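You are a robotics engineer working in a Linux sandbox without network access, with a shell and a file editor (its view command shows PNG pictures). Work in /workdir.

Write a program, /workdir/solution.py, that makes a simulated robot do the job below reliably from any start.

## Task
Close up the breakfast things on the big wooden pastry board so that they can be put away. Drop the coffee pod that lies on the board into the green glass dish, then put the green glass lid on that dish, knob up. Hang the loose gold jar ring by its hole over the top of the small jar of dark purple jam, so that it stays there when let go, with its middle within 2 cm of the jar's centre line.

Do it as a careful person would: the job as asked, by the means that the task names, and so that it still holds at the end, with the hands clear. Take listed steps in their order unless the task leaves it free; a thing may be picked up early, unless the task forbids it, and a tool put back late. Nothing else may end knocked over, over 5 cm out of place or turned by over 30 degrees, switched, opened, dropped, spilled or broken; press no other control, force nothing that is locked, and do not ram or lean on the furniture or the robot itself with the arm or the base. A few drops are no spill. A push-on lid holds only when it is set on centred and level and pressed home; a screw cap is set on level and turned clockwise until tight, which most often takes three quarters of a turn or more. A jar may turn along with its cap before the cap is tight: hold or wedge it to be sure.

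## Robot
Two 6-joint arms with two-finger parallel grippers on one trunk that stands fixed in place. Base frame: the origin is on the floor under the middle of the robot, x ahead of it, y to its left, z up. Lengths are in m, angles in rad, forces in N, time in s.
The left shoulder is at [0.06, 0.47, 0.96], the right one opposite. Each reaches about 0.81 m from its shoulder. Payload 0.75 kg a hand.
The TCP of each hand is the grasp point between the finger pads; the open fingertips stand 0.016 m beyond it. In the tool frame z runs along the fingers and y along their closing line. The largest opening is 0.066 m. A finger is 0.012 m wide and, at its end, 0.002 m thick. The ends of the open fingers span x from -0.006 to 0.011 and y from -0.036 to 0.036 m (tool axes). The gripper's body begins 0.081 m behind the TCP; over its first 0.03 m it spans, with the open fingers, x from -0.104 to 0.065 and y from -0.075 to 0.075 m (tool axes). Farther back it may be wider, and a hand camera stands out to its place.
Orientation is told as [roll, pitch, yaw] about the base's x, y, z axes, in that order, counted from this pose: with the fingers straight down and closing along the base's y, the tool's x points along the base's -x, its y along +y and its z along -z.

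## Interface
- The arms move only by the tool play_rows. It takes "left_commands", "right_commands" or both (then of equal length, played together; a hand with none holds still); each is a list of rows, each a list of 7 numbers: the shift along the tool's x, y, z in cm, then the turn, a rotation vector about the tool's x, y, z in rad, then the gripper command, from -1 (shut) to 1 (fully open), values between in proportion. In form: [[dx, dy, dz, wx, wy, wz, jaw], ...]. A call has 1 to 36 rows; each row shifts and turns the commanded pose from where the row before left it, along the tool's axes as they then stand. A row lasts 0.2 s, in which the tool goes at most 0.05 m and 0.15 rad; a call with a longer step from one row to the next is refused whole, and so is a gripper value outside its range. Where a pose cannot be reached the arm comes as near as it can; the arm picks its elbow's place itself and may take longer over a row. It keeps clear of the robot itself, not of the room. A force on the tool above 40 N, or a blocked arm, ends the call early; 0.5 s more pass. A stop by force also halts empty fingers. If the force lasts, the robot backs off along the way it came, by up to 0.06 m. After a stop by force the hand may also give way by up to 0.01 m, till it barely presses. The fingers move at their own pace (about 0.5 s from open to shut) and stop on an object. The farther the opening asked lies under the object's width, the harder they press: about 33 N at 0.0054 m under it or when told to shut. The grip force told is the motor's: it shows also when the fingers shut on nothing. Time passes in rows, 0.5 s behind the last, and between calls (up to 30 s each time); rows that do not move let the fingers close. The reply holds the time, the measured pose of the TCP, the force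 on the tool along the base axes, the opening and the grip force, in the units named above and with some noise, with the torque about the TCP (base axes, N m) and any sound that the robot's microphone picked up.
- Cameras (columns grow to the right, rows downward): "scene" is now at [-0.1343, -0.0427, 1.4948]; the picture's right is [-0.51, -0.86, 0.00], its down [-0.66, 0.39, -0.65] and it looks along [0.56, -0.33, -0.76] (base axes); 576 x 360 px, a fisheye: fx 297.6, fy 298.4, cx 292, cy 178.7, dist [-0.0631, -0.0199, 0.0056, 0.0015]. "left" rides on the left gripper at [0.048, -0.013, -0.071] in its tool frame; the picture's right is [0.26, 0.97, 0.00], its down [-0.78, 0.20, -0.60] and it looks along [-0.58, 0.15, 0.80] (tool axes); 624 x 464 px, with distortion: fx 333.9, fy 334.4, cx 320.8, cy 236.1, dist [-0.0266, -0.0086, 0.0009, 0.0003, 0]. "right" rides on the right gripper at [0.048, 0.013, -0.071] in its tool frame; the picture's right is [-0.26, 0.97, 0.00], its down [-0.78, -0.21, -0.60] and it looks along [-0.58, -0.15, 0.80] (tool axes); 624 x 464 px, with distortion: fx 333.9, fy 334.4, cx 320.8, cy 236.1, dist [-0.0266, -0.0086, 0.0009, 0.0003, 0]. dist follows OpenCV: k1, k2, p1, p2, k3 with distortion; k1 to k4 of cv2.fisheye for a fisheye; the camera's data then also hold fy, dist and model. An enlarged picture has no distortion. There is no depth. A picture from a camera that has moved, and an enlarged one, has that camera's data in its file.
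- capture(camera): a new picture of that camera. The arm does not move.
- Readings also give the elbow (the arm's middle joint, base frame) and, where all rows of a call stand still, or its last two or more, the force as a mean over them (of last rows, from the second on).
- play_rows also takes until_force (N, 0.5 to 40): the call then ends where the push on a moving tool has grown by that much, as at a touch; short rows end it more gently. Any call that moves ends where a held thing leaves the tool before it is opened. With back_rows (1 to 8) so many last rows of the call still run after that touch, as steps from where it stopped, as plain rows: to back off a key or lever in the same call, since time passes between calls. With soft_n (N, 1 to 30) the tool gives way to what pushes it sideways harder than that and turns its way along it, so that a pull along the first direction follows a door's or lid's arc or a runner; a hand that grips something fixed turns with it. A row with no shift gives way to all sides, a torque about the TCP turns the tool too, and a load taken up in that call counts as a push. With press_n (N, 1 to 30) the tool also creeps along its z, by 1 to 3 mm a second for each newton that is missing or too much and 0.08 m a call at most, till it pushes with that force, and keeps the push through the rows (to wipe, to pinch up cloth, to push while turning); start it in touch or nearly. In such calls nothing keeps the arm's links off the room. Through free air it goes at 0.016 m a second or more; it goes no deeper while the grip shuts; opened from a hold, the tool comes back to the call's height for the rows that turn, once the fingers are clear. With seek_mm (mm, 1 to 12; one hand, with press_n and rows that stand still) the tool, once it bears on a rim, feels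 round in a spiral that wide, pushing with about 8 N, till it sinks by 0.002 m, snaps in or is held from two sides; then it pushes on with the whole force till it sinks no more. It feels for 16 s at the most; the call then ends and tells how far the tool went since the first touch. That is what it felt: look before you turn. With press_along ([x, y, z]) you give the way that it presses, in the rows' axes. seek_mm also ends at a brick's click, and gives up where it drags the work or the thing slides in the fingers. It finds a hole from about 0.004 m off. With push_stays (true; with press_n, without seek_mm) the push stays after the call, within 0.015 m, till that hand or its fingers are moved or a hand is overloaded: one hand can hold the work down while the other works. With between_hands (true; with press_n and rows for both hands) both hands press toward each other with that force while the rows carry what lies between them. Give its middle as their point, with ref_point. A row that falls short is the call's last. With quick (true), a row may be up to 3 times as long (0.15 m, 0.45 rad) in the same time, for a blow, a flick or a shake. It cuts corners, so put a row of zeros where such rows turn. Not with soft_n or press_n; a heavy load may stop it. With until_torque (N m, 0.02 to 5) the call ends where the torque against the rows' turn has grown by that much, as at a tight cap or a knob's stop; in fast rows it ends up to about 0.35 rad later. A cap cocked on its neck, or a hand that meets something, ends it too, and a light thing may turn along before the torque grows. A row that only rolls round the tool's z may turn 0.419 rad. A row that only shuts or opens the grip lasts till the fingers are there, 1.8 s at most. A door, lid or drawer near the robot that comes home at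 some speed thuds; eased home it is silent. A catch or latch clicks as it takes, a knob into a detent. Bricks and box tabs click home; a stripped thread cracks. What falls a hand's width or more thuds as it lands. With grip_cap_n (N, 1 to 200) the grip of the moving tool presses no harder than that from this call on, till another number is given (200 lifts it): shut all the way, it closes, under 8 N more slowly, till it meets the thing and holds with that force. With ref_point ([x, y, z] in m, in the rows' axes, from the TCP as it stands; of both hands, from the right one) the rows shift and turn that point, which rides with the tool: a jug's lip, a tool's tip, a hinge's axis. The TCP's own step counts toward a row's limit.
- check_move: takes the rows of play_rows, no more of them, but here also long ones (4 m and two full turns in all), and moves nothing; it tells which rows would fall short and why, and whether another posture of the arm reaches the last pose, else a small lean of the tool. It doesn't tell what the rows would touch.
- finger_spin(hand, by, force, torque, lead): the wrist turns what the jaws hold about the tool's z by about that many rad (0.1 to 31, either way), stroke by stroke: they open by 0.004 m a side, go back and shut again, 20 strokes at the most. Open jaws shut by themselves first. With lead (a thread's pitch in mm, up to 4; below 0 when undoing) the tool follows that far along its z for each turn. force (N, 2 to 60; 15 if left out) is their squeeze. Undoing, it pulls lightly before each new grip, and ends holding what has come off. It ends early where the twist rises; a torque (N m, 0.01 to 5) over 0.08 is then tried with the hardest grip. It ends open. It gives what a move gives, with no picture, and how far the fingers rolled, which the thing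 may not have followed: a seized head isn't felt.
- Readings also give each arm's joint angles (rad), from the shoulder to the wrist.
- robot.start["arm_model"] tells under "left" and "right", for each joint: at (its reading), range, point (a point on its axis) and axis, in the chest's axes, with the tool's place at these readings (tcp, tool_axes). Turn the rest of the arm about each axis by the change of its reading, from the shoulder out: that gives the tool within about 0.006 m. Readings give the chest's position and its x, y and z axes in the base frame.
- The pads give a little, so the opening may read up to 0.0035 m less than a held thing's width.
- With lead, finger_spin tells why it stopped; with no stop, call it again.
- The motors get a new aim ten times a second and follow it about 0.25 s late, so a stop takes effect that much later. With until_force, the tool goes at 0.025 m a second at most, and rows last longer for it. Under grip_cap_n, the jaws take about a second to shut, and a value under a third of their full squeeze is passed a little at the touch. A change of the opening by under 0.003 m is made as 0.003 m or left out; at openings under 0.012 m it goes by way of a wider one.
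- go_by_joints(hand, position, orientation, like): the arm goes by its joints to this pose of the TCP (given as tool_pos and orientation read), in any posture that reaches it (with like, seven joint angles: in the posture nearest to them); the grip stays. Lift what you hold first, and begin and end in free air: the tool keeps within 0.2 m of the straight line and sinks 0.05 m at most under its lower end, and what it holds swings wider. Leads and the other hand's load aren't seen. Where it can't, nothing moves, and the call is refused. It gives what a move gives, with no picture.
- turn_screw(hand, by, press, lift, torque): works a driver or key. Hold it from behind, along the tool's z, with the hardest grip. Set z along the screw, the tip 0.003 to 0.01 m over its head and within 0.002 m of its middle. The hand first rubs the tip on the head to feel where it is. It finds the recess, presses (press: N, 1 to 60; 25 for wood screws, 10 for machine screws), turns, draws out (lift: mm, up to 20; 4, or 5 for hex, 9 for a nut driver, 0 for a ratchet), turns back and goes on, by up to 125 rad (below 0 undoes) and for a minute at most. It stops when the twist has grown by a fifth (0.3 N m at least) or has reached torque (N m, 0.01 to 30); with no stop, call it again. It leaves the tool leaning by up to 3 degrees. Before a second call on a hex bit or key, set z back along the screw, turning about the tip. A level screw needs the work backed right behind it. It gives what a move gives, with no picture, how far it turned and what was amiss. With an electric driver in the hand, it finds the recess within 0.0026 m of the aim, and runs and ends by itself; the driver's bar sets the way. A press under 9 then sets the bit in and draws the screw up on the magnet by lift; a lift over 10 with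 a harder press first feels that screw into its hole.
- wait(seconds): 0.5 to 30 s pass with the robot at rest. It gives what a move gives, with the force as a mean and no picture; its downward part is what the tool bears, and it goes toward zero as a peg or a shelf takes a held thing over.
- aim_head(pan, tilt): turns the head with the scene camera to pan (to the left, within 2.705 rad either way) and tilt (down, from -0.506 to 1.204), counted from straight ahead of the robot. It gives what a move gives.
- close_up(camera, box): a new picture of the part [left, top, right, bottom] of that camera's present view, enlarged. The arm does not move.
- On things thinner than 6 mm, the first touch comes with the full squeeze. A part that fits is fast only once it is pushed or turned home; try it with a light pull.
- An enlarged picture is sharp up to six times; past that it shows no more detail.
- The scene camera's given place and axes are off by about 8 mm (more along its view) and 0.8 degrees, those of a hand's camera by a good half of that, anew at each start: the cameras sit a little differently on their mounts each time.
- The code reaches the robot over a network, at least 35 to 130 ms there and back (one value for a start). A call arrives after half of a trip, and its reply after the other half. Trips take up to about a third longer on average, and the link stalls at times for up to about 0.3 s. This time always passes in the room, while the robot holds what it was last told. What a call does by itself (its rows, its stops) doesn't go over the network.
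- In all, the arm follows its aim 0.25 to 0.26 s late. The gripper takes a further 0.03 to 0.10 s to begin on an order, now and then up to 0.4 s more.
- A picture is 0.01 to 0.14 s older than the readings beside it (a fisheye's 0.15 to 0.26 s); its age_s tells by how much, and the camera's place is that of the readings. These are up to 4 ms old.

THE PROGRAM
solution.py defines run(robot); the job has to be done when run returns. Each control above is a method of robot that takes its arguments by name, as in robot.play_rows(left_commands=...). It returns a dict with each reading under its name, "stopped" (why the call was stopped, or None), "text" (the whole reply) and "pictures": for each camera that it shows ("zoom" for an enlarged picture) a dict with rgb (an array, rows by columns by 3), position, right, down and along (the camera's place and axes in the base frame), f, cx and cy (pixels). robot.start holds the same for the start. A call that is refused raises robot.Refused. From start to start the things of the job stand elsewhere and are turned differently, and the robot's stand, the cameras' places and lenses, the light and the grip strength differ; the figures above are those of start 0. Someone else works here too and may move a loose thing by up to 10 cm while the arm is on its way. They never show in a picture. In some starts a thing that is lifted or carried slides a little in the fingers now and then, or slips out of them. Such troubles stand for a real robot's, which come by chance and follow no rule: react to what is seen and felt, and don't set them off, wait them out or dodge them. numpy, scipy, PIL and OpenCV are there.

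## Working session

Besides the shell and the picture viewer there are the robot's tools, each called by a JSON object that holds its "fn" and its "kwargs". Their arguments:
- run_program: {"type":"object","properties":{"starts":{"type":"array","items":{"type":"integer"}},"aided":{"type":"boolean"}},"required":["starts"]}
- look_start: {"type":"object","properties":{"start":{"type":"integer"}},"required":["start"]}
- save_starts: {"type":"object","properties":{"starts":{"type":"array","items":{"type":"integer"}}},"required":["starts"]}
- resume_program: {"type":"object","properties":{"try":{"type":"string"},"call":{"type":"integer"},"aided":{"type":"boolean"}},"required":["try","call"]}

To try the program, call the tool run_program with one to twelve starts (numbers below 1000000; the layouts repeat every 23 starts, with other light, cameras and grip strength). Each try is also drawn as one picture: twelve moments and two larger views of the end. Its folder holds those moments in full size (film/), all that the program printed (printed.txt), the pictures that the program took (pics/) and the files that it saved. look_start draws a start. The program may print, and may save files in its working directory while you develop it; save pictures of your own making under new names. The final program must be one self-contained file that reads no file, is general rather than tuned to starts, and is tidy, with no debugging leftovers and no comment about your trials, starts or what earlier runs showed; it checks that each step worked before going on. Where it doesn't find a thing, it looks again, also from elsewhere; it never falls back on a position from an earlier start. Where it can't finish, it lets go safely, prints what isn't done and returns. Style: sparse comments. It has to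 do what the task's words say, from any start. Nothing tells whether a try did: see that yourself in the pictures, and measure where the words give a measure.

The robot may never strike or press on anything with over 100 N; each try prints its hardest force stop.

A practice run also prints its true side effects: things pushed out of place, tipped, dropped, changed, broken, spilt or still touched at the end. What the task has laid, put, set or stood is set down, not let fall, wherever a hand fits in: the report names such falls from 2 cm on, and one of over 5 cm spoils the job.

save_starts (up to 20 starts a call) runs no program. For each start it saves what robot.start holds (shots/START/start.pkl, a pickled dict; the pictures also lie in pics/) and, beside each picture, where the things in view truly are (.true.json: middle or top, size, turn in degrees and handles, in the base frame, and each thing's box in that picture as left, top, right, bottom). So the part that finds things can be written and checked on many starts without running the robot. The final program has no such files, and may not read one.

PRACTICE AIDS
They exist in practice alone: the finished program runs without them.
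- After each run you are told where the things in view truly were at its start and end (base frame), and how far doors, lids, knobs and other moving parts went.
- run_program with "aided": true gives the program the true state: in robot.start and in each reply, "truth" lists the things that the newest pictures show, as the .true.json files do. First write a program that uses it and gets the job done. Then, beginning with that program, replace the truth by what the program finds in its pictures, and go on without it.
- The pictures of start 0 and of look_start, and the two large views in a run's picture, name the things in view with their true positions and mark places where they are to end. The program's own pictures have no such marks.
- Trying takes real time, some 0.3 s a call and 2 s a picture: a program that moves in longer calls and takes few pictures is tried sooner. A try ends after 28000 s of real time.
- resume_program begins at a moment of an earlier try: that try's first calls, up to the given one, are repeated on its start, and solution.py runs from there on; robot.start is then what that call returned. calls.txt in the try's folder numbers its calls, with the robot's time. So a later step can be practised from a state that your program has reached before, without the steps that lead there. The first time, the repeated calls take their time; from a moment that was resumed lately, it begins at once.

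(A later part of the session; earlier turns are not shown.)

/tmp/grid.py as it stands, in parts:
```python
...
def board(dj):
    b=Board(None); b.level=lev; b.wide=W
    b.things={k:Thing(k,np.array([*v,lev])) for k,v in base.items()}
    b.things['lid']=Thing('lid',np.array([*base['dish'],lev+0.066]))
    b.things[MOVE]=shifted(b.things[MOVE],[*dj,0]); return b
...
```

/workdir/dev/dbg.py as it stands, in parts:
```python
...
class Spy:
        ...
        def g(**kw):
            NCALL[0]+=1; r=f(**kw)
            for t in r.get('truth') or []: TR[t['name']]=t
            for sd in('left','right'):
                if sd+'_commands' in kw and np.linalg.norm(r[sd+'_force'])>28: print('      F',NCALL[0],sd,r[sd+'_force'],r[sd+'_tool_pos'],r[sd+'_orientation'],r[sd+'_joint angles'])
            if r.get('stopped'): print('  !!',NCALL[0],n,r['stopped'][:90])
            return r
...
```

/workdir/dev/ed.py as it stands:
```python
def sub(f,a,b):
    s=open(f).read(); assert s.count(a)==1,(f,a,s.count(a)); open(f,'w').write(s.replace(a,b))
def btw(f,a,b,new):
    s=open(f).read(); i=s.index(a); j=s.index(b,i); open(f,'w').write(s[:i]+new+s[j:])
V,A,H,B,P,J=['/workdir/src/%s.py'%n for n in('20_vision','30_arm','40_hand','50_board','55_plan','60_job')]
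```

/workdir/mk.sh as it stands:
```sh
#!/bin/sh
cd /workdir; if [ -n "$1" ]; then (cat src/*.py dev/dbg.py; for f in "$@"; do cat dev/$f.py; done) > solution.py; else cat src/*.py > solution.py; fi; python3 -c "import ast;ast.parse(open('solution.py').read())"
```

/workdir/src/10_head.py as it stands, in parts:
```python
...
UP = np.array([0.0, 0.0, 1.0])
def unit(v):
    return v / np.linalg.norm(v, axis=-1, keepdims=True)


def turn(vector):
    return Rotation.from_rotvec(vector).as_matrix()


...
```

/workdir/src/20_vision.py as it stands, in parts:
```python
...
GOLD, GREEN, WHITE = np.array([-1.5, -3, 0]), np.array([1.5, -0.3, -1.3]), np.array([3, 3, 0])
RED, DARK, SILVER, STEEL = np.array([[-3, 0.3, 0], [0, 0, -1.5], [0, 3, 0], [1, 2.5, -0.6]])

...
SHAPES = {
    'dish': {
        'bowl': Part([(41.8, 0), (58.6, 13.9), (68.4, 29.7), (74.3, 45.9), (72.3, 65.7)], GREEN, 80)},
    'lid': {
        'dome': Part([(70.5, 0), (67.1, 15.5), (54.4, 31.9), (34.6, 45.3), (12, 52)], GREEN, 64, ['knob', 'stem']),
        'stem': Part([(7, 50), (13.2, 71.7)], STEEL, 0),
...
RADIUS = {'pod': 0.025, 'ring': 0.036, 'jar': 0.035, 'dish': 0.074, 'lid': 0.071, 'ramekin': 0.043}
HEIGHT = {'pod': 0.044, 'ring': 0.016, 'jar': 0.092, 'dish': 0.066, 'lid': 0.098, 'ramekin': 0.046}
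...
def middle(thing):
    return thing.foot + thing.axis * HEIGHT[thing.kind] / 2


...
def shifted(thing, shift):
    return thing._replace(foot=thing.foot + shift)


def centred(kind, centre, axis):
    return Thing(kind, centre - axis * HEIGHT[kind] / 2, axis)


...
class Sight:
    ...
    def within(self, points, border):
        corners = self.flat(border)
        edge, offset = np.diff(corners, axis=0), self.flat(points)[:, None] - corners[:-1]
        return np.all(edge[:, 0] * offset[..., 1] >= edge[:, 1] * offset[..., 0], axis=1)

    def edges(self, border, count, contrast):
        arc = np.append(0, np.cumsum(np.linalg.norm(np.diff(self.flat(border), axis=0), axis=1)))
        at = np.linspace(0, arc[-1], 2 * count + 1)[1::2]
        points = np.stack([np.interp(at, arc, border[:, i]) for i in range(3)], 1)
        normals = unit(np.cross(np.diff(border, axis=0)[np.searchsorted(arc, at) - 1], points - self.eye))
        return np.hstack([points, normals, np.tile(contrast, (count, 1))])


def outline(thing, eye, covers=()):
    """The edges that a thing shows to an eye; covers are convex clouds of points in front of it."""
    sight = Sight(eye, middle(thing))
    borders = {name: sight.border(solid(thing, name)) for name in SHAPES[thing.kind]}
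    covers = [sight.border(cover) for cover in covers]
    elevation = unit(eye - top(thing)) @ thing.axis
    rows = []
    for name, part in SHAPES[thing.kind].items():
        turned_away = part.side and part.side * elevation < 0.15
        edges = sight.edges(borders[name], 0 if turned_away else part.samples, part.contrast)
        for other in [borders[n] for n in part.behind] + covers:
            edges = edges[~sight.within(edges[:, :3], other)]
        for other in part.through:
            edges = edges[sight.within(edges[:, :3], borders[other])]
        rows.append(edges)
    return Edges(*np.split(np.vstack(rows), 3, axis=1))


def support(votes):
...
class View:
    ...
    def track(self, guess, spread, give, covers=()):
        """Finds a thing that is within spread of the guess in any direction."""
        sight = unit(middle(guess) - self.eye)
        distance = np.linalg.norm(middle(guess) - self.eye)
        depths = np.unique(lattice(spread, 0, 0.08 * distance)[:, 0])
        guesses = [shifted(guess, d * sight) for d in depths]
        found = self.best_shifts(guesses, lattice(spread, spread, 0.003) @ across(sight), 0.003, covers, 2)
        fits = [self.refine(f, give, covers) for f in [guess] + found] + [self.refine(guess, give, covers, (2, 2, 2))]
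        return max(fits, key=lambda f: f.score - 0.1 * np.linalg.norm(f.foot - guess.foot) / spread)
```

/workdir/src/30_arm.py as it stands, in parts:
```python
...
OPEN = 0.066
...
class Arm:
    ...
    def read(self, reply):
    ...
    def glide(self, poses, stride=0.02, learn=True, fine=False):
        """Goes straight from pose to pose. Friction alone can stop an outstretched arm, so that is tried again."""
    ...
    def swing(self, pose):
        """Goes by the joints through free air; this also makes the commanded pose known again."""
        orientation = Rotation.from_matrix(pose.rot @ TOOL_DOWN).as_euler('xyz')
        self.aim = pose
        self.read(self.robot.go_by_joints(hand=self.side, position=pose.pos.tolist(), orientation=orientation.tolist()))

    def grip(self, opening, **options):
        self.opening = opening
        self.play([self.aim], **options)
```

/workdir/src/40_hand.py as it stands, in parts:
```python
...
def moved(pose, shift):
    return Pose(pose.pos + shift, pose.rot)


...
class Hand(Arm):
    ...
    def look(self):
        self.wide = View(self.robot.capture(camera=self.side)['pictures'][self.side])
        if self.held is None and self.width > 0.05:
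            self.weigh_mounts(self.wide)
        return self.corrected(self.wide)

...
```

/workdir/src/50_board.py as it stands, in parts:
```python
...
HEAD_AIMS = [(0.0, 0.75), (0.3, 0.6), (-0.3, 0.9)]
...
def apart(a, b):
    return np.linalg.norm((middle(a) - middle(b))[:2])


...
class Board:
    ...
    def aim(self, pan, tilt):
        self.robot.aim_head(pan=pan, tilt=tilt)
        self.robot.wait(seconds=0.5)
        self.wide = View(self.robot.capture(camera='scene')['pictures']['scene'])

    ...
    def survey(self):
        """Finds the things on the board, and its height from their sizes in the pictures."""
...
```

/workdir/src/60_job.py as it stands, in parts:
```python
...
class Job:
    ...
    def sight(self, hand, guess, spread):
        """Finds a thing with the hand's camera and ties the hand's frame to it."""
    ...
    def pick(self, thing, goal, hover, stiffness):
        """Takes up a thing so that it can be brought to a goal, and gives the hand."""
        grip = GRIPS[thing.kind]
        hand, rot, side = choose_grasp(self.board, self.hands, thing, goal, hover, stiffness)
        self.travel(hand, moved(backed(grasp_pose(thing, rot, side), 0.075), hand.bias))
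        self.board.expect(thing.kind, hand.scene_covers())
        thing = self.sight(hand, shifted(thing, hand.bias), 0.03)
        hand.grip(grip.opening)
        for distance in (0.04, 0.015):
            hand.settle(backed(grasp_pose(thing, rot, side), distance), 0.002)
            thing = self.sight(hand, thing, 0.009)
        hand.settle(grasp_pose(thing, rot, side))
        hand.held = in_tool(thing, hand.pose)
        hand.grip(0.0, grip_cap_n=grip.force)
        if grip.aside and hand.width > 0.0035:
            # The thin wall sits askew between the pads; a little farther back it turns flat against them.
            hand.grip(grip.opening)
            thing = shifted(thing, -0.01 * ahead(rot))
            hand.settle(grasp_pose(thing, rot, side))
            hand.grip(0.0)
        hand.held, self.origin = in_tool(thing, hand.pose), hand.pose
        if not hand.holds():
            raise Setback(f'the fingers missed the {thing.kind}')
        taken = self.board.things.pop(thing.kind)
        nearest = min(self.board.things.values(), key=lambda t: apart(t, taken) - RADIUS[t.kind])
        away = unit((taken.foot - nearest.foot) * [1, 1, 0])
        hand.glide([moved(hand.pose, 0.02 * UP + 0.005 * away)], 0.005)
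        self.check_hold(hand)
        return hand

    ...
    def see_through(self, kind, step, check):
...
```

```bash
cd /workdir && cat > /tmp/e.py <<'EOF'
exec(open('/workdir/dev/ed.py').read())
sub(V,"RED, DARK, SILVER, STEEL = np.array([[-3, 0.3, 0], [0, 0, -1.5], [0, 3, 0], [1, 2.5, -0.6]])",
      "RED, DARK, SILVER, STEEL, BRIGHT = np.array([[-3, 0.3, 0], [0, 0, -1.5], [0, 3, 0], [1, 2.5, -0.6], [0.5, 0, 1]])")
sub(V,"""            edges = edges[sight.within(edges[:, :3], borders[other])]
""","""            edges = edges[sight.within(edges[:, :3], borders[other])]
        if part.contrast is STEEL:
            # Steel is darker than the board, but brighter than the room that is behind it in a level view.
            edges[(unit(edges[:, :3] - eye)[:, 2] > -0.1) & (edges[:, 5] > -0.5), 6:] = BRIGHT
""")
sub(V,"""        guesses = [shifted(guess, d * sight) for d in depths]
""","""        guesses = [shifted(guess, d * sight) for d in depths]
        if spread > 0.02 and sight[2] > -0.35:
            guesses += [centred(g.kind, middle(g), turn(r * sight) @ g.axis) for g in guesses for r in (-0.08, 0.08)]
""")
sub(V,'''"""Finds a thing that is within spread of the guess in any direction."""''','''"""Finds a thing within spread of the guess. A wide search in a level view allows for roll as well."""''')
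sub(J,"""        away = unit((taken.foot - nearest.foot) * [1, 1, 0])
        hand.glide([moved(hand.pose, 0.02 * UP + 0.005 * away)], 0.005)
""","""        overlap = RADIUS[nearest.kind] + RADIUS[taken.kind] - apart(nearest, taken)
        away = np.clip(overlap + 0.01, 0.005, 0.04) * unit((taken.foot - nearest.foot) * [1, 1, 0])
        on_board = middle(taken)[2] < self.board.level + HEIGHT[taken.kind]
        hand.glide([moved(hand.pose, 0.02 * UP + on_board * away)], 0.005)
""")
EOF
python3 /tmp/e.py && cat > dev/t_lidonly.py <<'EOF'
def _run(robot):
    job = Job(robot); b=job.board; b.aim(*HEAD_AIMS[0])
    for hand in job.hands:
        hand.swing(hand.home); hand.grip(OPEN); hand.look()
    keep={'pod':SHAPES.pop('pod')}
    b.survey(); SHAPES.update(keep); job.placed|={'pod'}
    print('Done' if job.see_through('lid', job.lid_onto_dish, job.lid_is_on) else 'Not done')
ATTEMPTS=3
EOF
./mk.sh t_full t_lidonly && awk 'length>120' src/*.py && echo ok
```

```text
ok
```

{"fn": "resume_program", "kwargs": {"try": "092_start196", "call": 70, "aided": true}}

```text
start 196: the program ran to its end; ended at 114 s after 49 calls; force stops 0; side effects: none; picture: runs/093_start196/film.png
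truly, at the start (base frame, m): coffee pod middle [0.555, 0.226, 0.956], turned 0.0 degrees; candy dish middle [0.575, 0.006, 0.967], turned 0.0 degrees; candy dish lid middle [0.575, -0.144, 0.983], turned 0.0 degrees; jar ring middle [0.557, 0.131, 0.942], turned 0.0 degrees; preserve jar middle [0.65, 0.121, 0.98], turned 0.0 degrees
truly, at the end (base frame, m): candy dish middle [0.575, 0.006, 0.967], turned 0.0 degrees; candy dish lid middle [0.574, 0.009, 1.049], turned -4.0 degrees; jar ring middle [0.557, 0.131, 0.942], turned 0.0 degrees; preserve jar middle [0.65, 0.121, 0.98], turned 0.0 degrees
truly, parts that move: island top drawer slides from 0 (shut) to 410 (open) mm: 0 at the start, 0 to 0 on the way, 0 at the end
Done
```

```bash
cd /workdir && ./mk.sh && cp solution.py bak/solution_094.py && cp -r src bak/src_094 && wc solution.py && diff bak/solution_088.py solution.py; python3 -c "import ast;ast.parse(open('/workdir/solution.py').read())"; grep -n "open(\|imwrite\|truth\|pickle" solution.py
```

```text
 1228  7143 60041 solution.py
35c35
< RED, DARK, SILVER, STEEL = np.array([[-3, 0.3, 0], [0, 0, -1.5], [0, 3, 0], [1, 2.5, -0.6]])
---
> RED, DARK, SILVER, STEEL, BRIGHT = np.array([[-3, 0.3, 0], [0, 0, -1.5], [0, 3, 0], [1, 2.5, -0.6], [0.5, 0, 1]])
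138a139,141
>         if part.contrast is STEEL:
>             # Steel is darker than the board, but brighter than the room that is behind it in a level view.
>             edges[(unit(edges[:, :3] - eye)[:, 2] > -0.1) & (edges[:, 5] > -0.5), 6:] = BRIGHT
262c265
<         """Finds a thing that is within spread of the guess in any direction."""
---
>         """Finds a thing within spread of the guess. A wide search in a level view allows for roll as well."""
266a270,271
>         if spread > 0.02 and sight[2] > -0.35:
>             guesses += [centred(g.kind, middle(g), turn(r * sight) @ g.axis) for g in guesses for r in (-0.08, 0.08)]
1016,1017c1021,1024
<         away = unit((taken.foot - nearest.foot) * [1, 1, 0])
<         hand.glide([moved(hand.pose, 0.02 * UP + 0.005 * away)], 0.005)
---
>         overlap = RADIUS[nearest.kind] + RADIUS[taken.kind] - apart(nearest, taken)
>         away = np.clip(overlap + 0.01, 0.005, 0.04) * unit((taken.foot - nearest.foot) * [1, 1, 0])
>         on_board = middle(taken)[2] < self.board.level + HEIGHT[taken.kind]
>         hand.glide([moved(hand.pose, 0.02 * UP + on_board * away)], 0.005)
```

{"fn": "run_program", "kwargs": {"starts": [200,201,202,203,204,205,206,207,208,209,210,211]}}

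```text
start 200: the program ran to its end; ended at 214 s after 207 calls; force stops 0; side effects: none; picture: runs/094_start200/film.png
truly, at the start (base frame, m): coffee pod middle [0.463, 0.185, 0.956], turned 0.0 degrees; candy dish middle [0.483, -0.035, 0.967], turned 0.0 degrees; candy dish lid middle [0.483, -0.185, 0.983], turned 0.0 degrees; jar ring middle [0.465, 0.09, 0.942], turned 0.0 degrees; preserve jar middle [0.558, 0.08, 0.98], turned 0.0 degrees; ramekin middle [0.553, 0.195, 0.957], turned 0.0 degrees
truly, at the end (base frame, m): candy dish middle [0.483, -0.035, 0.967], turned 0.0 degrees; candy dish lid middle [0.484, -0.037, 1.049], turned 41.0 degrees; jar ring middle [0.568, 0.076, 1.004], turned 20.0 degrees; preserve jar middle [0.566, 0.076, 0.98], turned -8.0 degrees; ramekin middle [0.553, 0.195, 0.957], turned 0.0 degrees
truly, parts that move: island top drawer slides from 0 (shut) to 410 (open) mm: 0 at the start, 0 to 0 on the way, 0 at the end
Setback: the right arm was stopped: stopped in row 5 (right hand): the held thing left the tool; the commanded pose is now the measured one
Done.

start 201: the program ran to its end; ended at 200 s after 185 calls; force stops 0; side effects: none; picture: runs/094_start201/film.png
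truly, at the start (base frame, m): coffee pod middle [0.464, 0.135, 0.956], turned 0.0 degrees; candy dish middle [0.484, -0.085, 0.967], turned 0.0 degrees; candy dish lid middle [0.484, -0.235, 0.983], turned 0.0 degrees; jar ring middle [0.466, 0.04, 0.942], turned 0.0 degrees; preserve jar middle [0.559, 0.03, 0.98], turned 0.0 degrees; ramekin middle [0.554, 0.145, 0.957], turned 0.0 degrees
truly, at the end (base frame, m): candy dish middle [0.484, -0.085, 0.967], turned 0.0 degrees; candy dish lid middle [0.483, -0.083, 1.049], turned 42.0 degrees; jar ring middle [0.562, 0.03, 1.004], turned -39.0 degrees; preserve jar middle [0.56, 0.03, 0.98], turned -2.0 degrees
truly, parts that move: island top drawer slides from 0 (shut) to 410 (open) mm: 0 at the start, 0 to 0 on the way, 0 at the end
Setback: the lid has been moved
Done.

start 202: the program ran to its end; ended at 152 s after 150 calls; force stops 0; side effects: none; picture: runs/094_start202/film.png
truly, at the start (base frame, m): coffee pod middle [0.494, 0.185, 0.956], turned 0.0 degrees; candy dish middle [0.514, -0.035, 0.967], turned 0.0 degrees; candy dish lid middle [0.514, -0.185, 0.983], turned 0.0 degrees; jar ring middle [0.496, 0.09, 0.942], turned 0.0 degrees; preserve jar middle [0.589, 0.08, 0.98], turned 0.0 degrees; ramekin middle [0.584, 0.195, 0.957], turned 0.0 degrees
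truly, at the end (base frame, m): candy dish middle [0.514, -0.035, 0.967], turned 0.0 degrees; candy dish lid middle [0.514, -0.036, 1.049], turned 21.0 degrees; jar ring middle [0.593, 0.079, 1.004], turned 27.0 degrees; preserve jar middle [0.591, 0.079, 0.98], turned -4.0 degrees; ramekin middle [0.584, 0.195, 0.957], turned 0.0 degrees
truly, parts that move: island top drawer slides from 0 (shut) to 410 (open) mm: 0 at the start, 0 to 0 on the way, 0 at the end
Done.

start 203: the program ran to its end; ended at 200 s after 195 calls; force stops 0; side effects: none; picture: runs/094_start203/film.png
truly, at the start (base frame, m): coffee pod middle [0.555, 0.159, 0.956], turned 0.0 degrees; candy dish middle [0.575, -0.061, 0.967], turned 0.0 degrees; candy dish lid middle [0.575, -0.211, 0.983], turned 0.0 degrees; jar ring middle [0.557, 0.064, 0.942], turned 0.0 degrees; preserve jar middle [0.65, 0.054, 0.98], turned 0.0 degrees
truly, at the end (base frame, m): candy dish middle [0.575, -0.061, 0.967], turned 0.0 degrees; candy dish lid middle [0.573, -0.064, 1.049], turned 32.0 degrees; jar ring middle [0.655, 0.049, 1.004], turned -14.0 degrees; preserve jar middle [0.653, 0.05, 0.98], turned 4.0 degrees
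truly, parts that move: island top drawer slides from 0 (shut) to 410 (open) mm: 0 at the start, 0 to 0 on the way, 0 at the end
Done.

start 204: the program ran to its end; ended at 151 s after 150 calls; force stops 0; side effects: none; picture: runs/094_start204/film.png
truly, at the start (base frame, m): coffee pod middle [0.481, 0.135, 0.956], turned 0.0 degrees; candy dish middle [0.501, -0.085, 0.967], turned 0.0 degrees; candy dish lid middle [0.501, -0.235, 0.983], turned 0.0 degrees; jar ring middle [0.483, 0.04, 0.942], turned 0.0 degrees; preserve jar middle [0.576, 0.03, 0.98], turned 0.0 degrees; ramekin middle [0.571, 0.145, 0.957], turned 0.0 degrees
truly, at the end (base frame, m): candy dish middle [0.501, -0.085, 0.967], turned 0.0 degrees; candy dish lid middle [0.501, -0.083, 1.049], turned 35.0 degrees; jar ring middle [0.582, 0.03, 1.004], turned -34.0 degrees; preserve jar middle [0.58, 0.03, 0.98], turned -5.0 degrees
truly, parts that move: island top drawer slides from 0 (shut) to 410 (open) mm: 0 at the start, 0 to 0 on the way, 0 at the end
Done.

start 205: the program ran to its end; ended at 155 s after 147 calls; force stops 0; side effects: none; picture: runs/094_start205/film.png
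truly, at the start (base frame, m): coffee pod middle [0.505, 0.185, 0.956], turned 0.0 degrees; candy dish middle [0.525, -0.035, 0.967], turned 0.0 degrees; candy dish lid middle [0.525, -0.185, 0.983], turned 0.0 degrees; jar ring middle [0.507, 0.09, 0.942], turned 0.0 degrees; preserve jar middle [0.6, 0.08, 0.98], turned 0.0 degrees; ramekin middle [0.595, 0.195, 0.957], turned 0.0 degrees
truly, at the end (base frame, m): candy dish middle [0.525, -0.035, 0.967], turned 0.0 degrees; candy dish lid middle [0.522, -0.034, 1.049], turned 38.0 degrees; jar ring middle [0.604, 0.079, 1.004], turned -27.0 degrees; preserve jar middle [0.602, 0.08, 0.98], turned -2.0 degrees
truly, parts that move: island top drawer slides from 0 (shut) to 410 (open) mm: 0 at the start, 0 to 0 on the way, 0 at the end
Done.

start 206: the program ran to its end; ended at 156 s after 156 calls; force stops 0; side effects: none; picture: runs/094_start206/film.png
truly, at the start (base frame, m): coffee pod middle [0.451, 0.235, 0.956], turned 0.0 degrees; candy dish middle [0.471, 0.015, 0.967], turned 0.0 degrees; candy dish lid middle [0.471, -0.135, 0.983], turned 0.0 degrees; jar ring middle [0.453, 0.14, 0.942], turned 0.0 degrees; preserve jar middle [0.546, 0.13, 0.98], turned 0.0 degrees; ramekin middle [0.541, 0.245, 0.957], turned 0.0 degrees
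truly, at the end (base frame, m): candy dish middle [0.471, 0.015, 0.967], turned 0.0 degrees; candy dish lid middle [0.473, 0.015, 1.049], turned 25.0 degrees; jar ring middle [0.551, 0.127, 1.004], turned -26.0 degrees; preserve jar middle [0.549, 0.128, 0.98], turned -5.0 degrees; ramekin middle [0.541, 0.245, 0.957], turned 0.0 degrees
truly, parts that move: island top drawer slides from 0 (shut) to 410 (open) mm: 0 at the start, 0 to 0 on the way, 0 at the end
Done.

start 207: the program ran to its end; ended at 163 s after 148 calls; force stops 0; side effects: none; picture: runs/094_start207/film.png
truly, at the start (base frame, m): coffee pod middle [0.485, 0.135, 0.956], turned 0.0 degrees; candy dish middle [0.505, -0.085, 0.967], turned 0.0 degrees; candy dish lid middle [0.505, -0.235, 0.983], turned 0.0 degrees; jar ring middle [0.487, 0.04, 0.942], turned 0.0 degrees; preserve jar middle [0.58, 0.03, 0.98], turned 0.0 degrees
truly, at the end (base frame, m): candy dish middle [0.505, -0.085, 0.967], turned 0.0 degrees; candy dish lid middle [0.505, -0.084, 1.049], turned 36.0 degrees; jar ring middle [0.582, 0.029, 1.004], turned -27.0 degrees; preserve jar middle [0.579, 0.03, 0.98], turned -3.0 degrees
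truly, parts that move: island top drawer slides from 0 (shut) to 410 (open) mm: 0 at the start, 0 to 0 on the way, 0 at the end
Done.

start 208: the program ran to its end; ended at 164 s after 161 calls; force stops 0; side effects: none; picture: runs/094_start208/film.png
truly, at the start (base frame, m): coffee pod middle [0.421, 0.135, 0.956], turned 0.0 degrees; candy dish middle [0.441, -0.085, 0.967], turned 0.0 degrees; candy dish lid middle [0.441, -0.235, 0.983], turned 0.0 degrees; jar ring middle [0.423, 0.04, 0.942], turned 0.0 degrees; preserve jar middle [0.516, 0.03, 0.98], turned 0.0 degrees; ramekin middle [0.511, 0.145, 0.957], turned 0.0 degrees
truly, at the end (base frame, m): candy dish middle [0.441, -0.085, 0.967], turned 0.0 degrees; candy dish lid middle [0.442, -0.085, 1.049], turned 41.0 degrees; jar ring middle [0.518, 0.03, 1.004], turned 9.0 degrees; preserve jar middle [0.517, 0.029, 0.98], turned 0.0 degrees; ramekin middle [0.511, 0.145, 0.957], turned 0.0 degrees
truly, parts that move: island top drawer slides from 0 (shut) to 410 (open) mm: 0 at the start, 0 to 0 on the way, 0 at the end
Setback: the lid has been moved
Done.

start 209: the program ran to its end; ended at 304 s after 355 calls; force stops 0; side effects: none; picture: runs/094_start209/film.png
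truly, at the start (base frame, m): coffee pod middle [0.38, 0.135, 0.956], turned 0.0 degrees; candy dish middle [0.4, -0.085, 0.967], turned 0.0 degrees; candy dish lid middle [0.4, -0.235, 0.983], turned 0.0 degrees; jar ring middle [0.382, 0.04, 0.942], turned 0.0 degrees; preserve jar middle [0.475, 0.03, 0.98], turned 0.0 degrees; ramekin middle [0.47, 0.145, 0.957], turned 0.0 degrees
truly, at the end (base frame, m): candy dish middle [0.4, -0.085, 0.967], turned 0.0 degrees; candy dish lid middle [0.401, -0.083, 1.049], turned 35.0 degrees; jar ring middle [0.529, 0.096, 0.965], turned 34.0 degrees; preserve jar middle [0.474, 0.022, 0.98], turned -5.0 degrees; ramekin middle [0.47, 0.145, 0.957], turned 0.0 degrees
truly, parts that move: island top drawer slides from 0 (shut) to 410 (open) mm: 0 at the start, 0 to 0 on the way, 0 at the end
Setback: the lid has been moved
Setback: the jar cannot be seen from the side
Setback: the lid cannot be seen from the side
Setback: the jar cannot be seen from the side
Setback: the ring was not found
Setback: the jar cannot be seen from the side
Setback: the lid cannot be seen from the side
Setback: the ring was not found
Setback: the jar cannot be seen from the side
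Setback: the lid cannot be seen from the side
Setback: the ring was not found
Setback: the jar cannot be seen from the side
Setback: the lid cannot be seen from the side
Setback: the ring was not found
Setback: the jar cannot be seen from the side
Setback: the lid cannot be seen from the side
Setback: the jar cannot be seen from the side
Setback: the ring was not found
Not done: ring onto jar

start 210: the program ran to its end; ended at 160 s after 159 calls; force stops 0; side effects: none; picture: runs/094_start210/film.png
truly, at the start (base frame, m): coffee pod middle [0.441, 0.235, 0.956], turned 0.0 degrees; candy dish middle [0.461, 0.015, 0.967], turned 0.0 degrees; candy dish lid middle [0.461, -0.135, 0.983], turned 0.0 degrees; jar ring middle [0.443, 0.14, 0.942], turned 0.0 degrees; preserve jar middle [0.536, 0.13, 0.98], turned 0.0 degrees; ramekin middle [0.531, 0.245, 0.957], turned 0.0 degrees
truly, at the end (base frame, m): candy dish middle [0.461, 0.015, 0.967], turned 0.0 degrees; candy dish lid middle [0.46, 0.017, 1.049], turned 37.0 degrees; jar ring middle [0.536, 0.125, 1.004], turned -3.0 degrees; preserve jar middle [0.535, 0.126, 0.98], turned 2.0 degrees; ramekin middle [0.531, 0.245, 0.957], turned 0.0 degrees
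truly, parts that move: island top drawer slides from 0 (shut) to 410 (open) mm: 0 at the start, 0 to 0 on the way, 0 at the end
Done.

start 211: the program ran to its end; ended at 160 s after 161 calls; force stops 0; side effects: none; picture: runs/094_start211/film.png
truly, at the start (base frame, m): coffee pod middle [0.459, 0.135, 0.956], turned 0.0 degrees; candy dish middle [0.479, -0.085, 0.967], turned 0.0 degrees; candy dish lid middle [0.479, -0.235, 0.983], turned 0.0 degrees; jar ring middle [0.461, 0.04, 0.942], turned 0.0 degrees; preserve jar middle [0.554, 0.03, 0.98], turned 0.0 degrees
truly, at the end (base frame, m): candy dish middle [0.479, -0.085, 0.967], turned 0.0 degrees; candy dish lid middle [0.479, -0.082, 1.049], turned 38.0 degrees; jar ring middle [0.558, 0.03, 1.004], turned -34.0 degrees; preserve jar middle [0.555, 0.031, 0.98], turned -5.0 degrees
truly, parts that move: island top drawer slides from 0 (shut) to 410 (open) mm: 0 at the start, 0 to 0 on the way, 0 at the end
Done.
```

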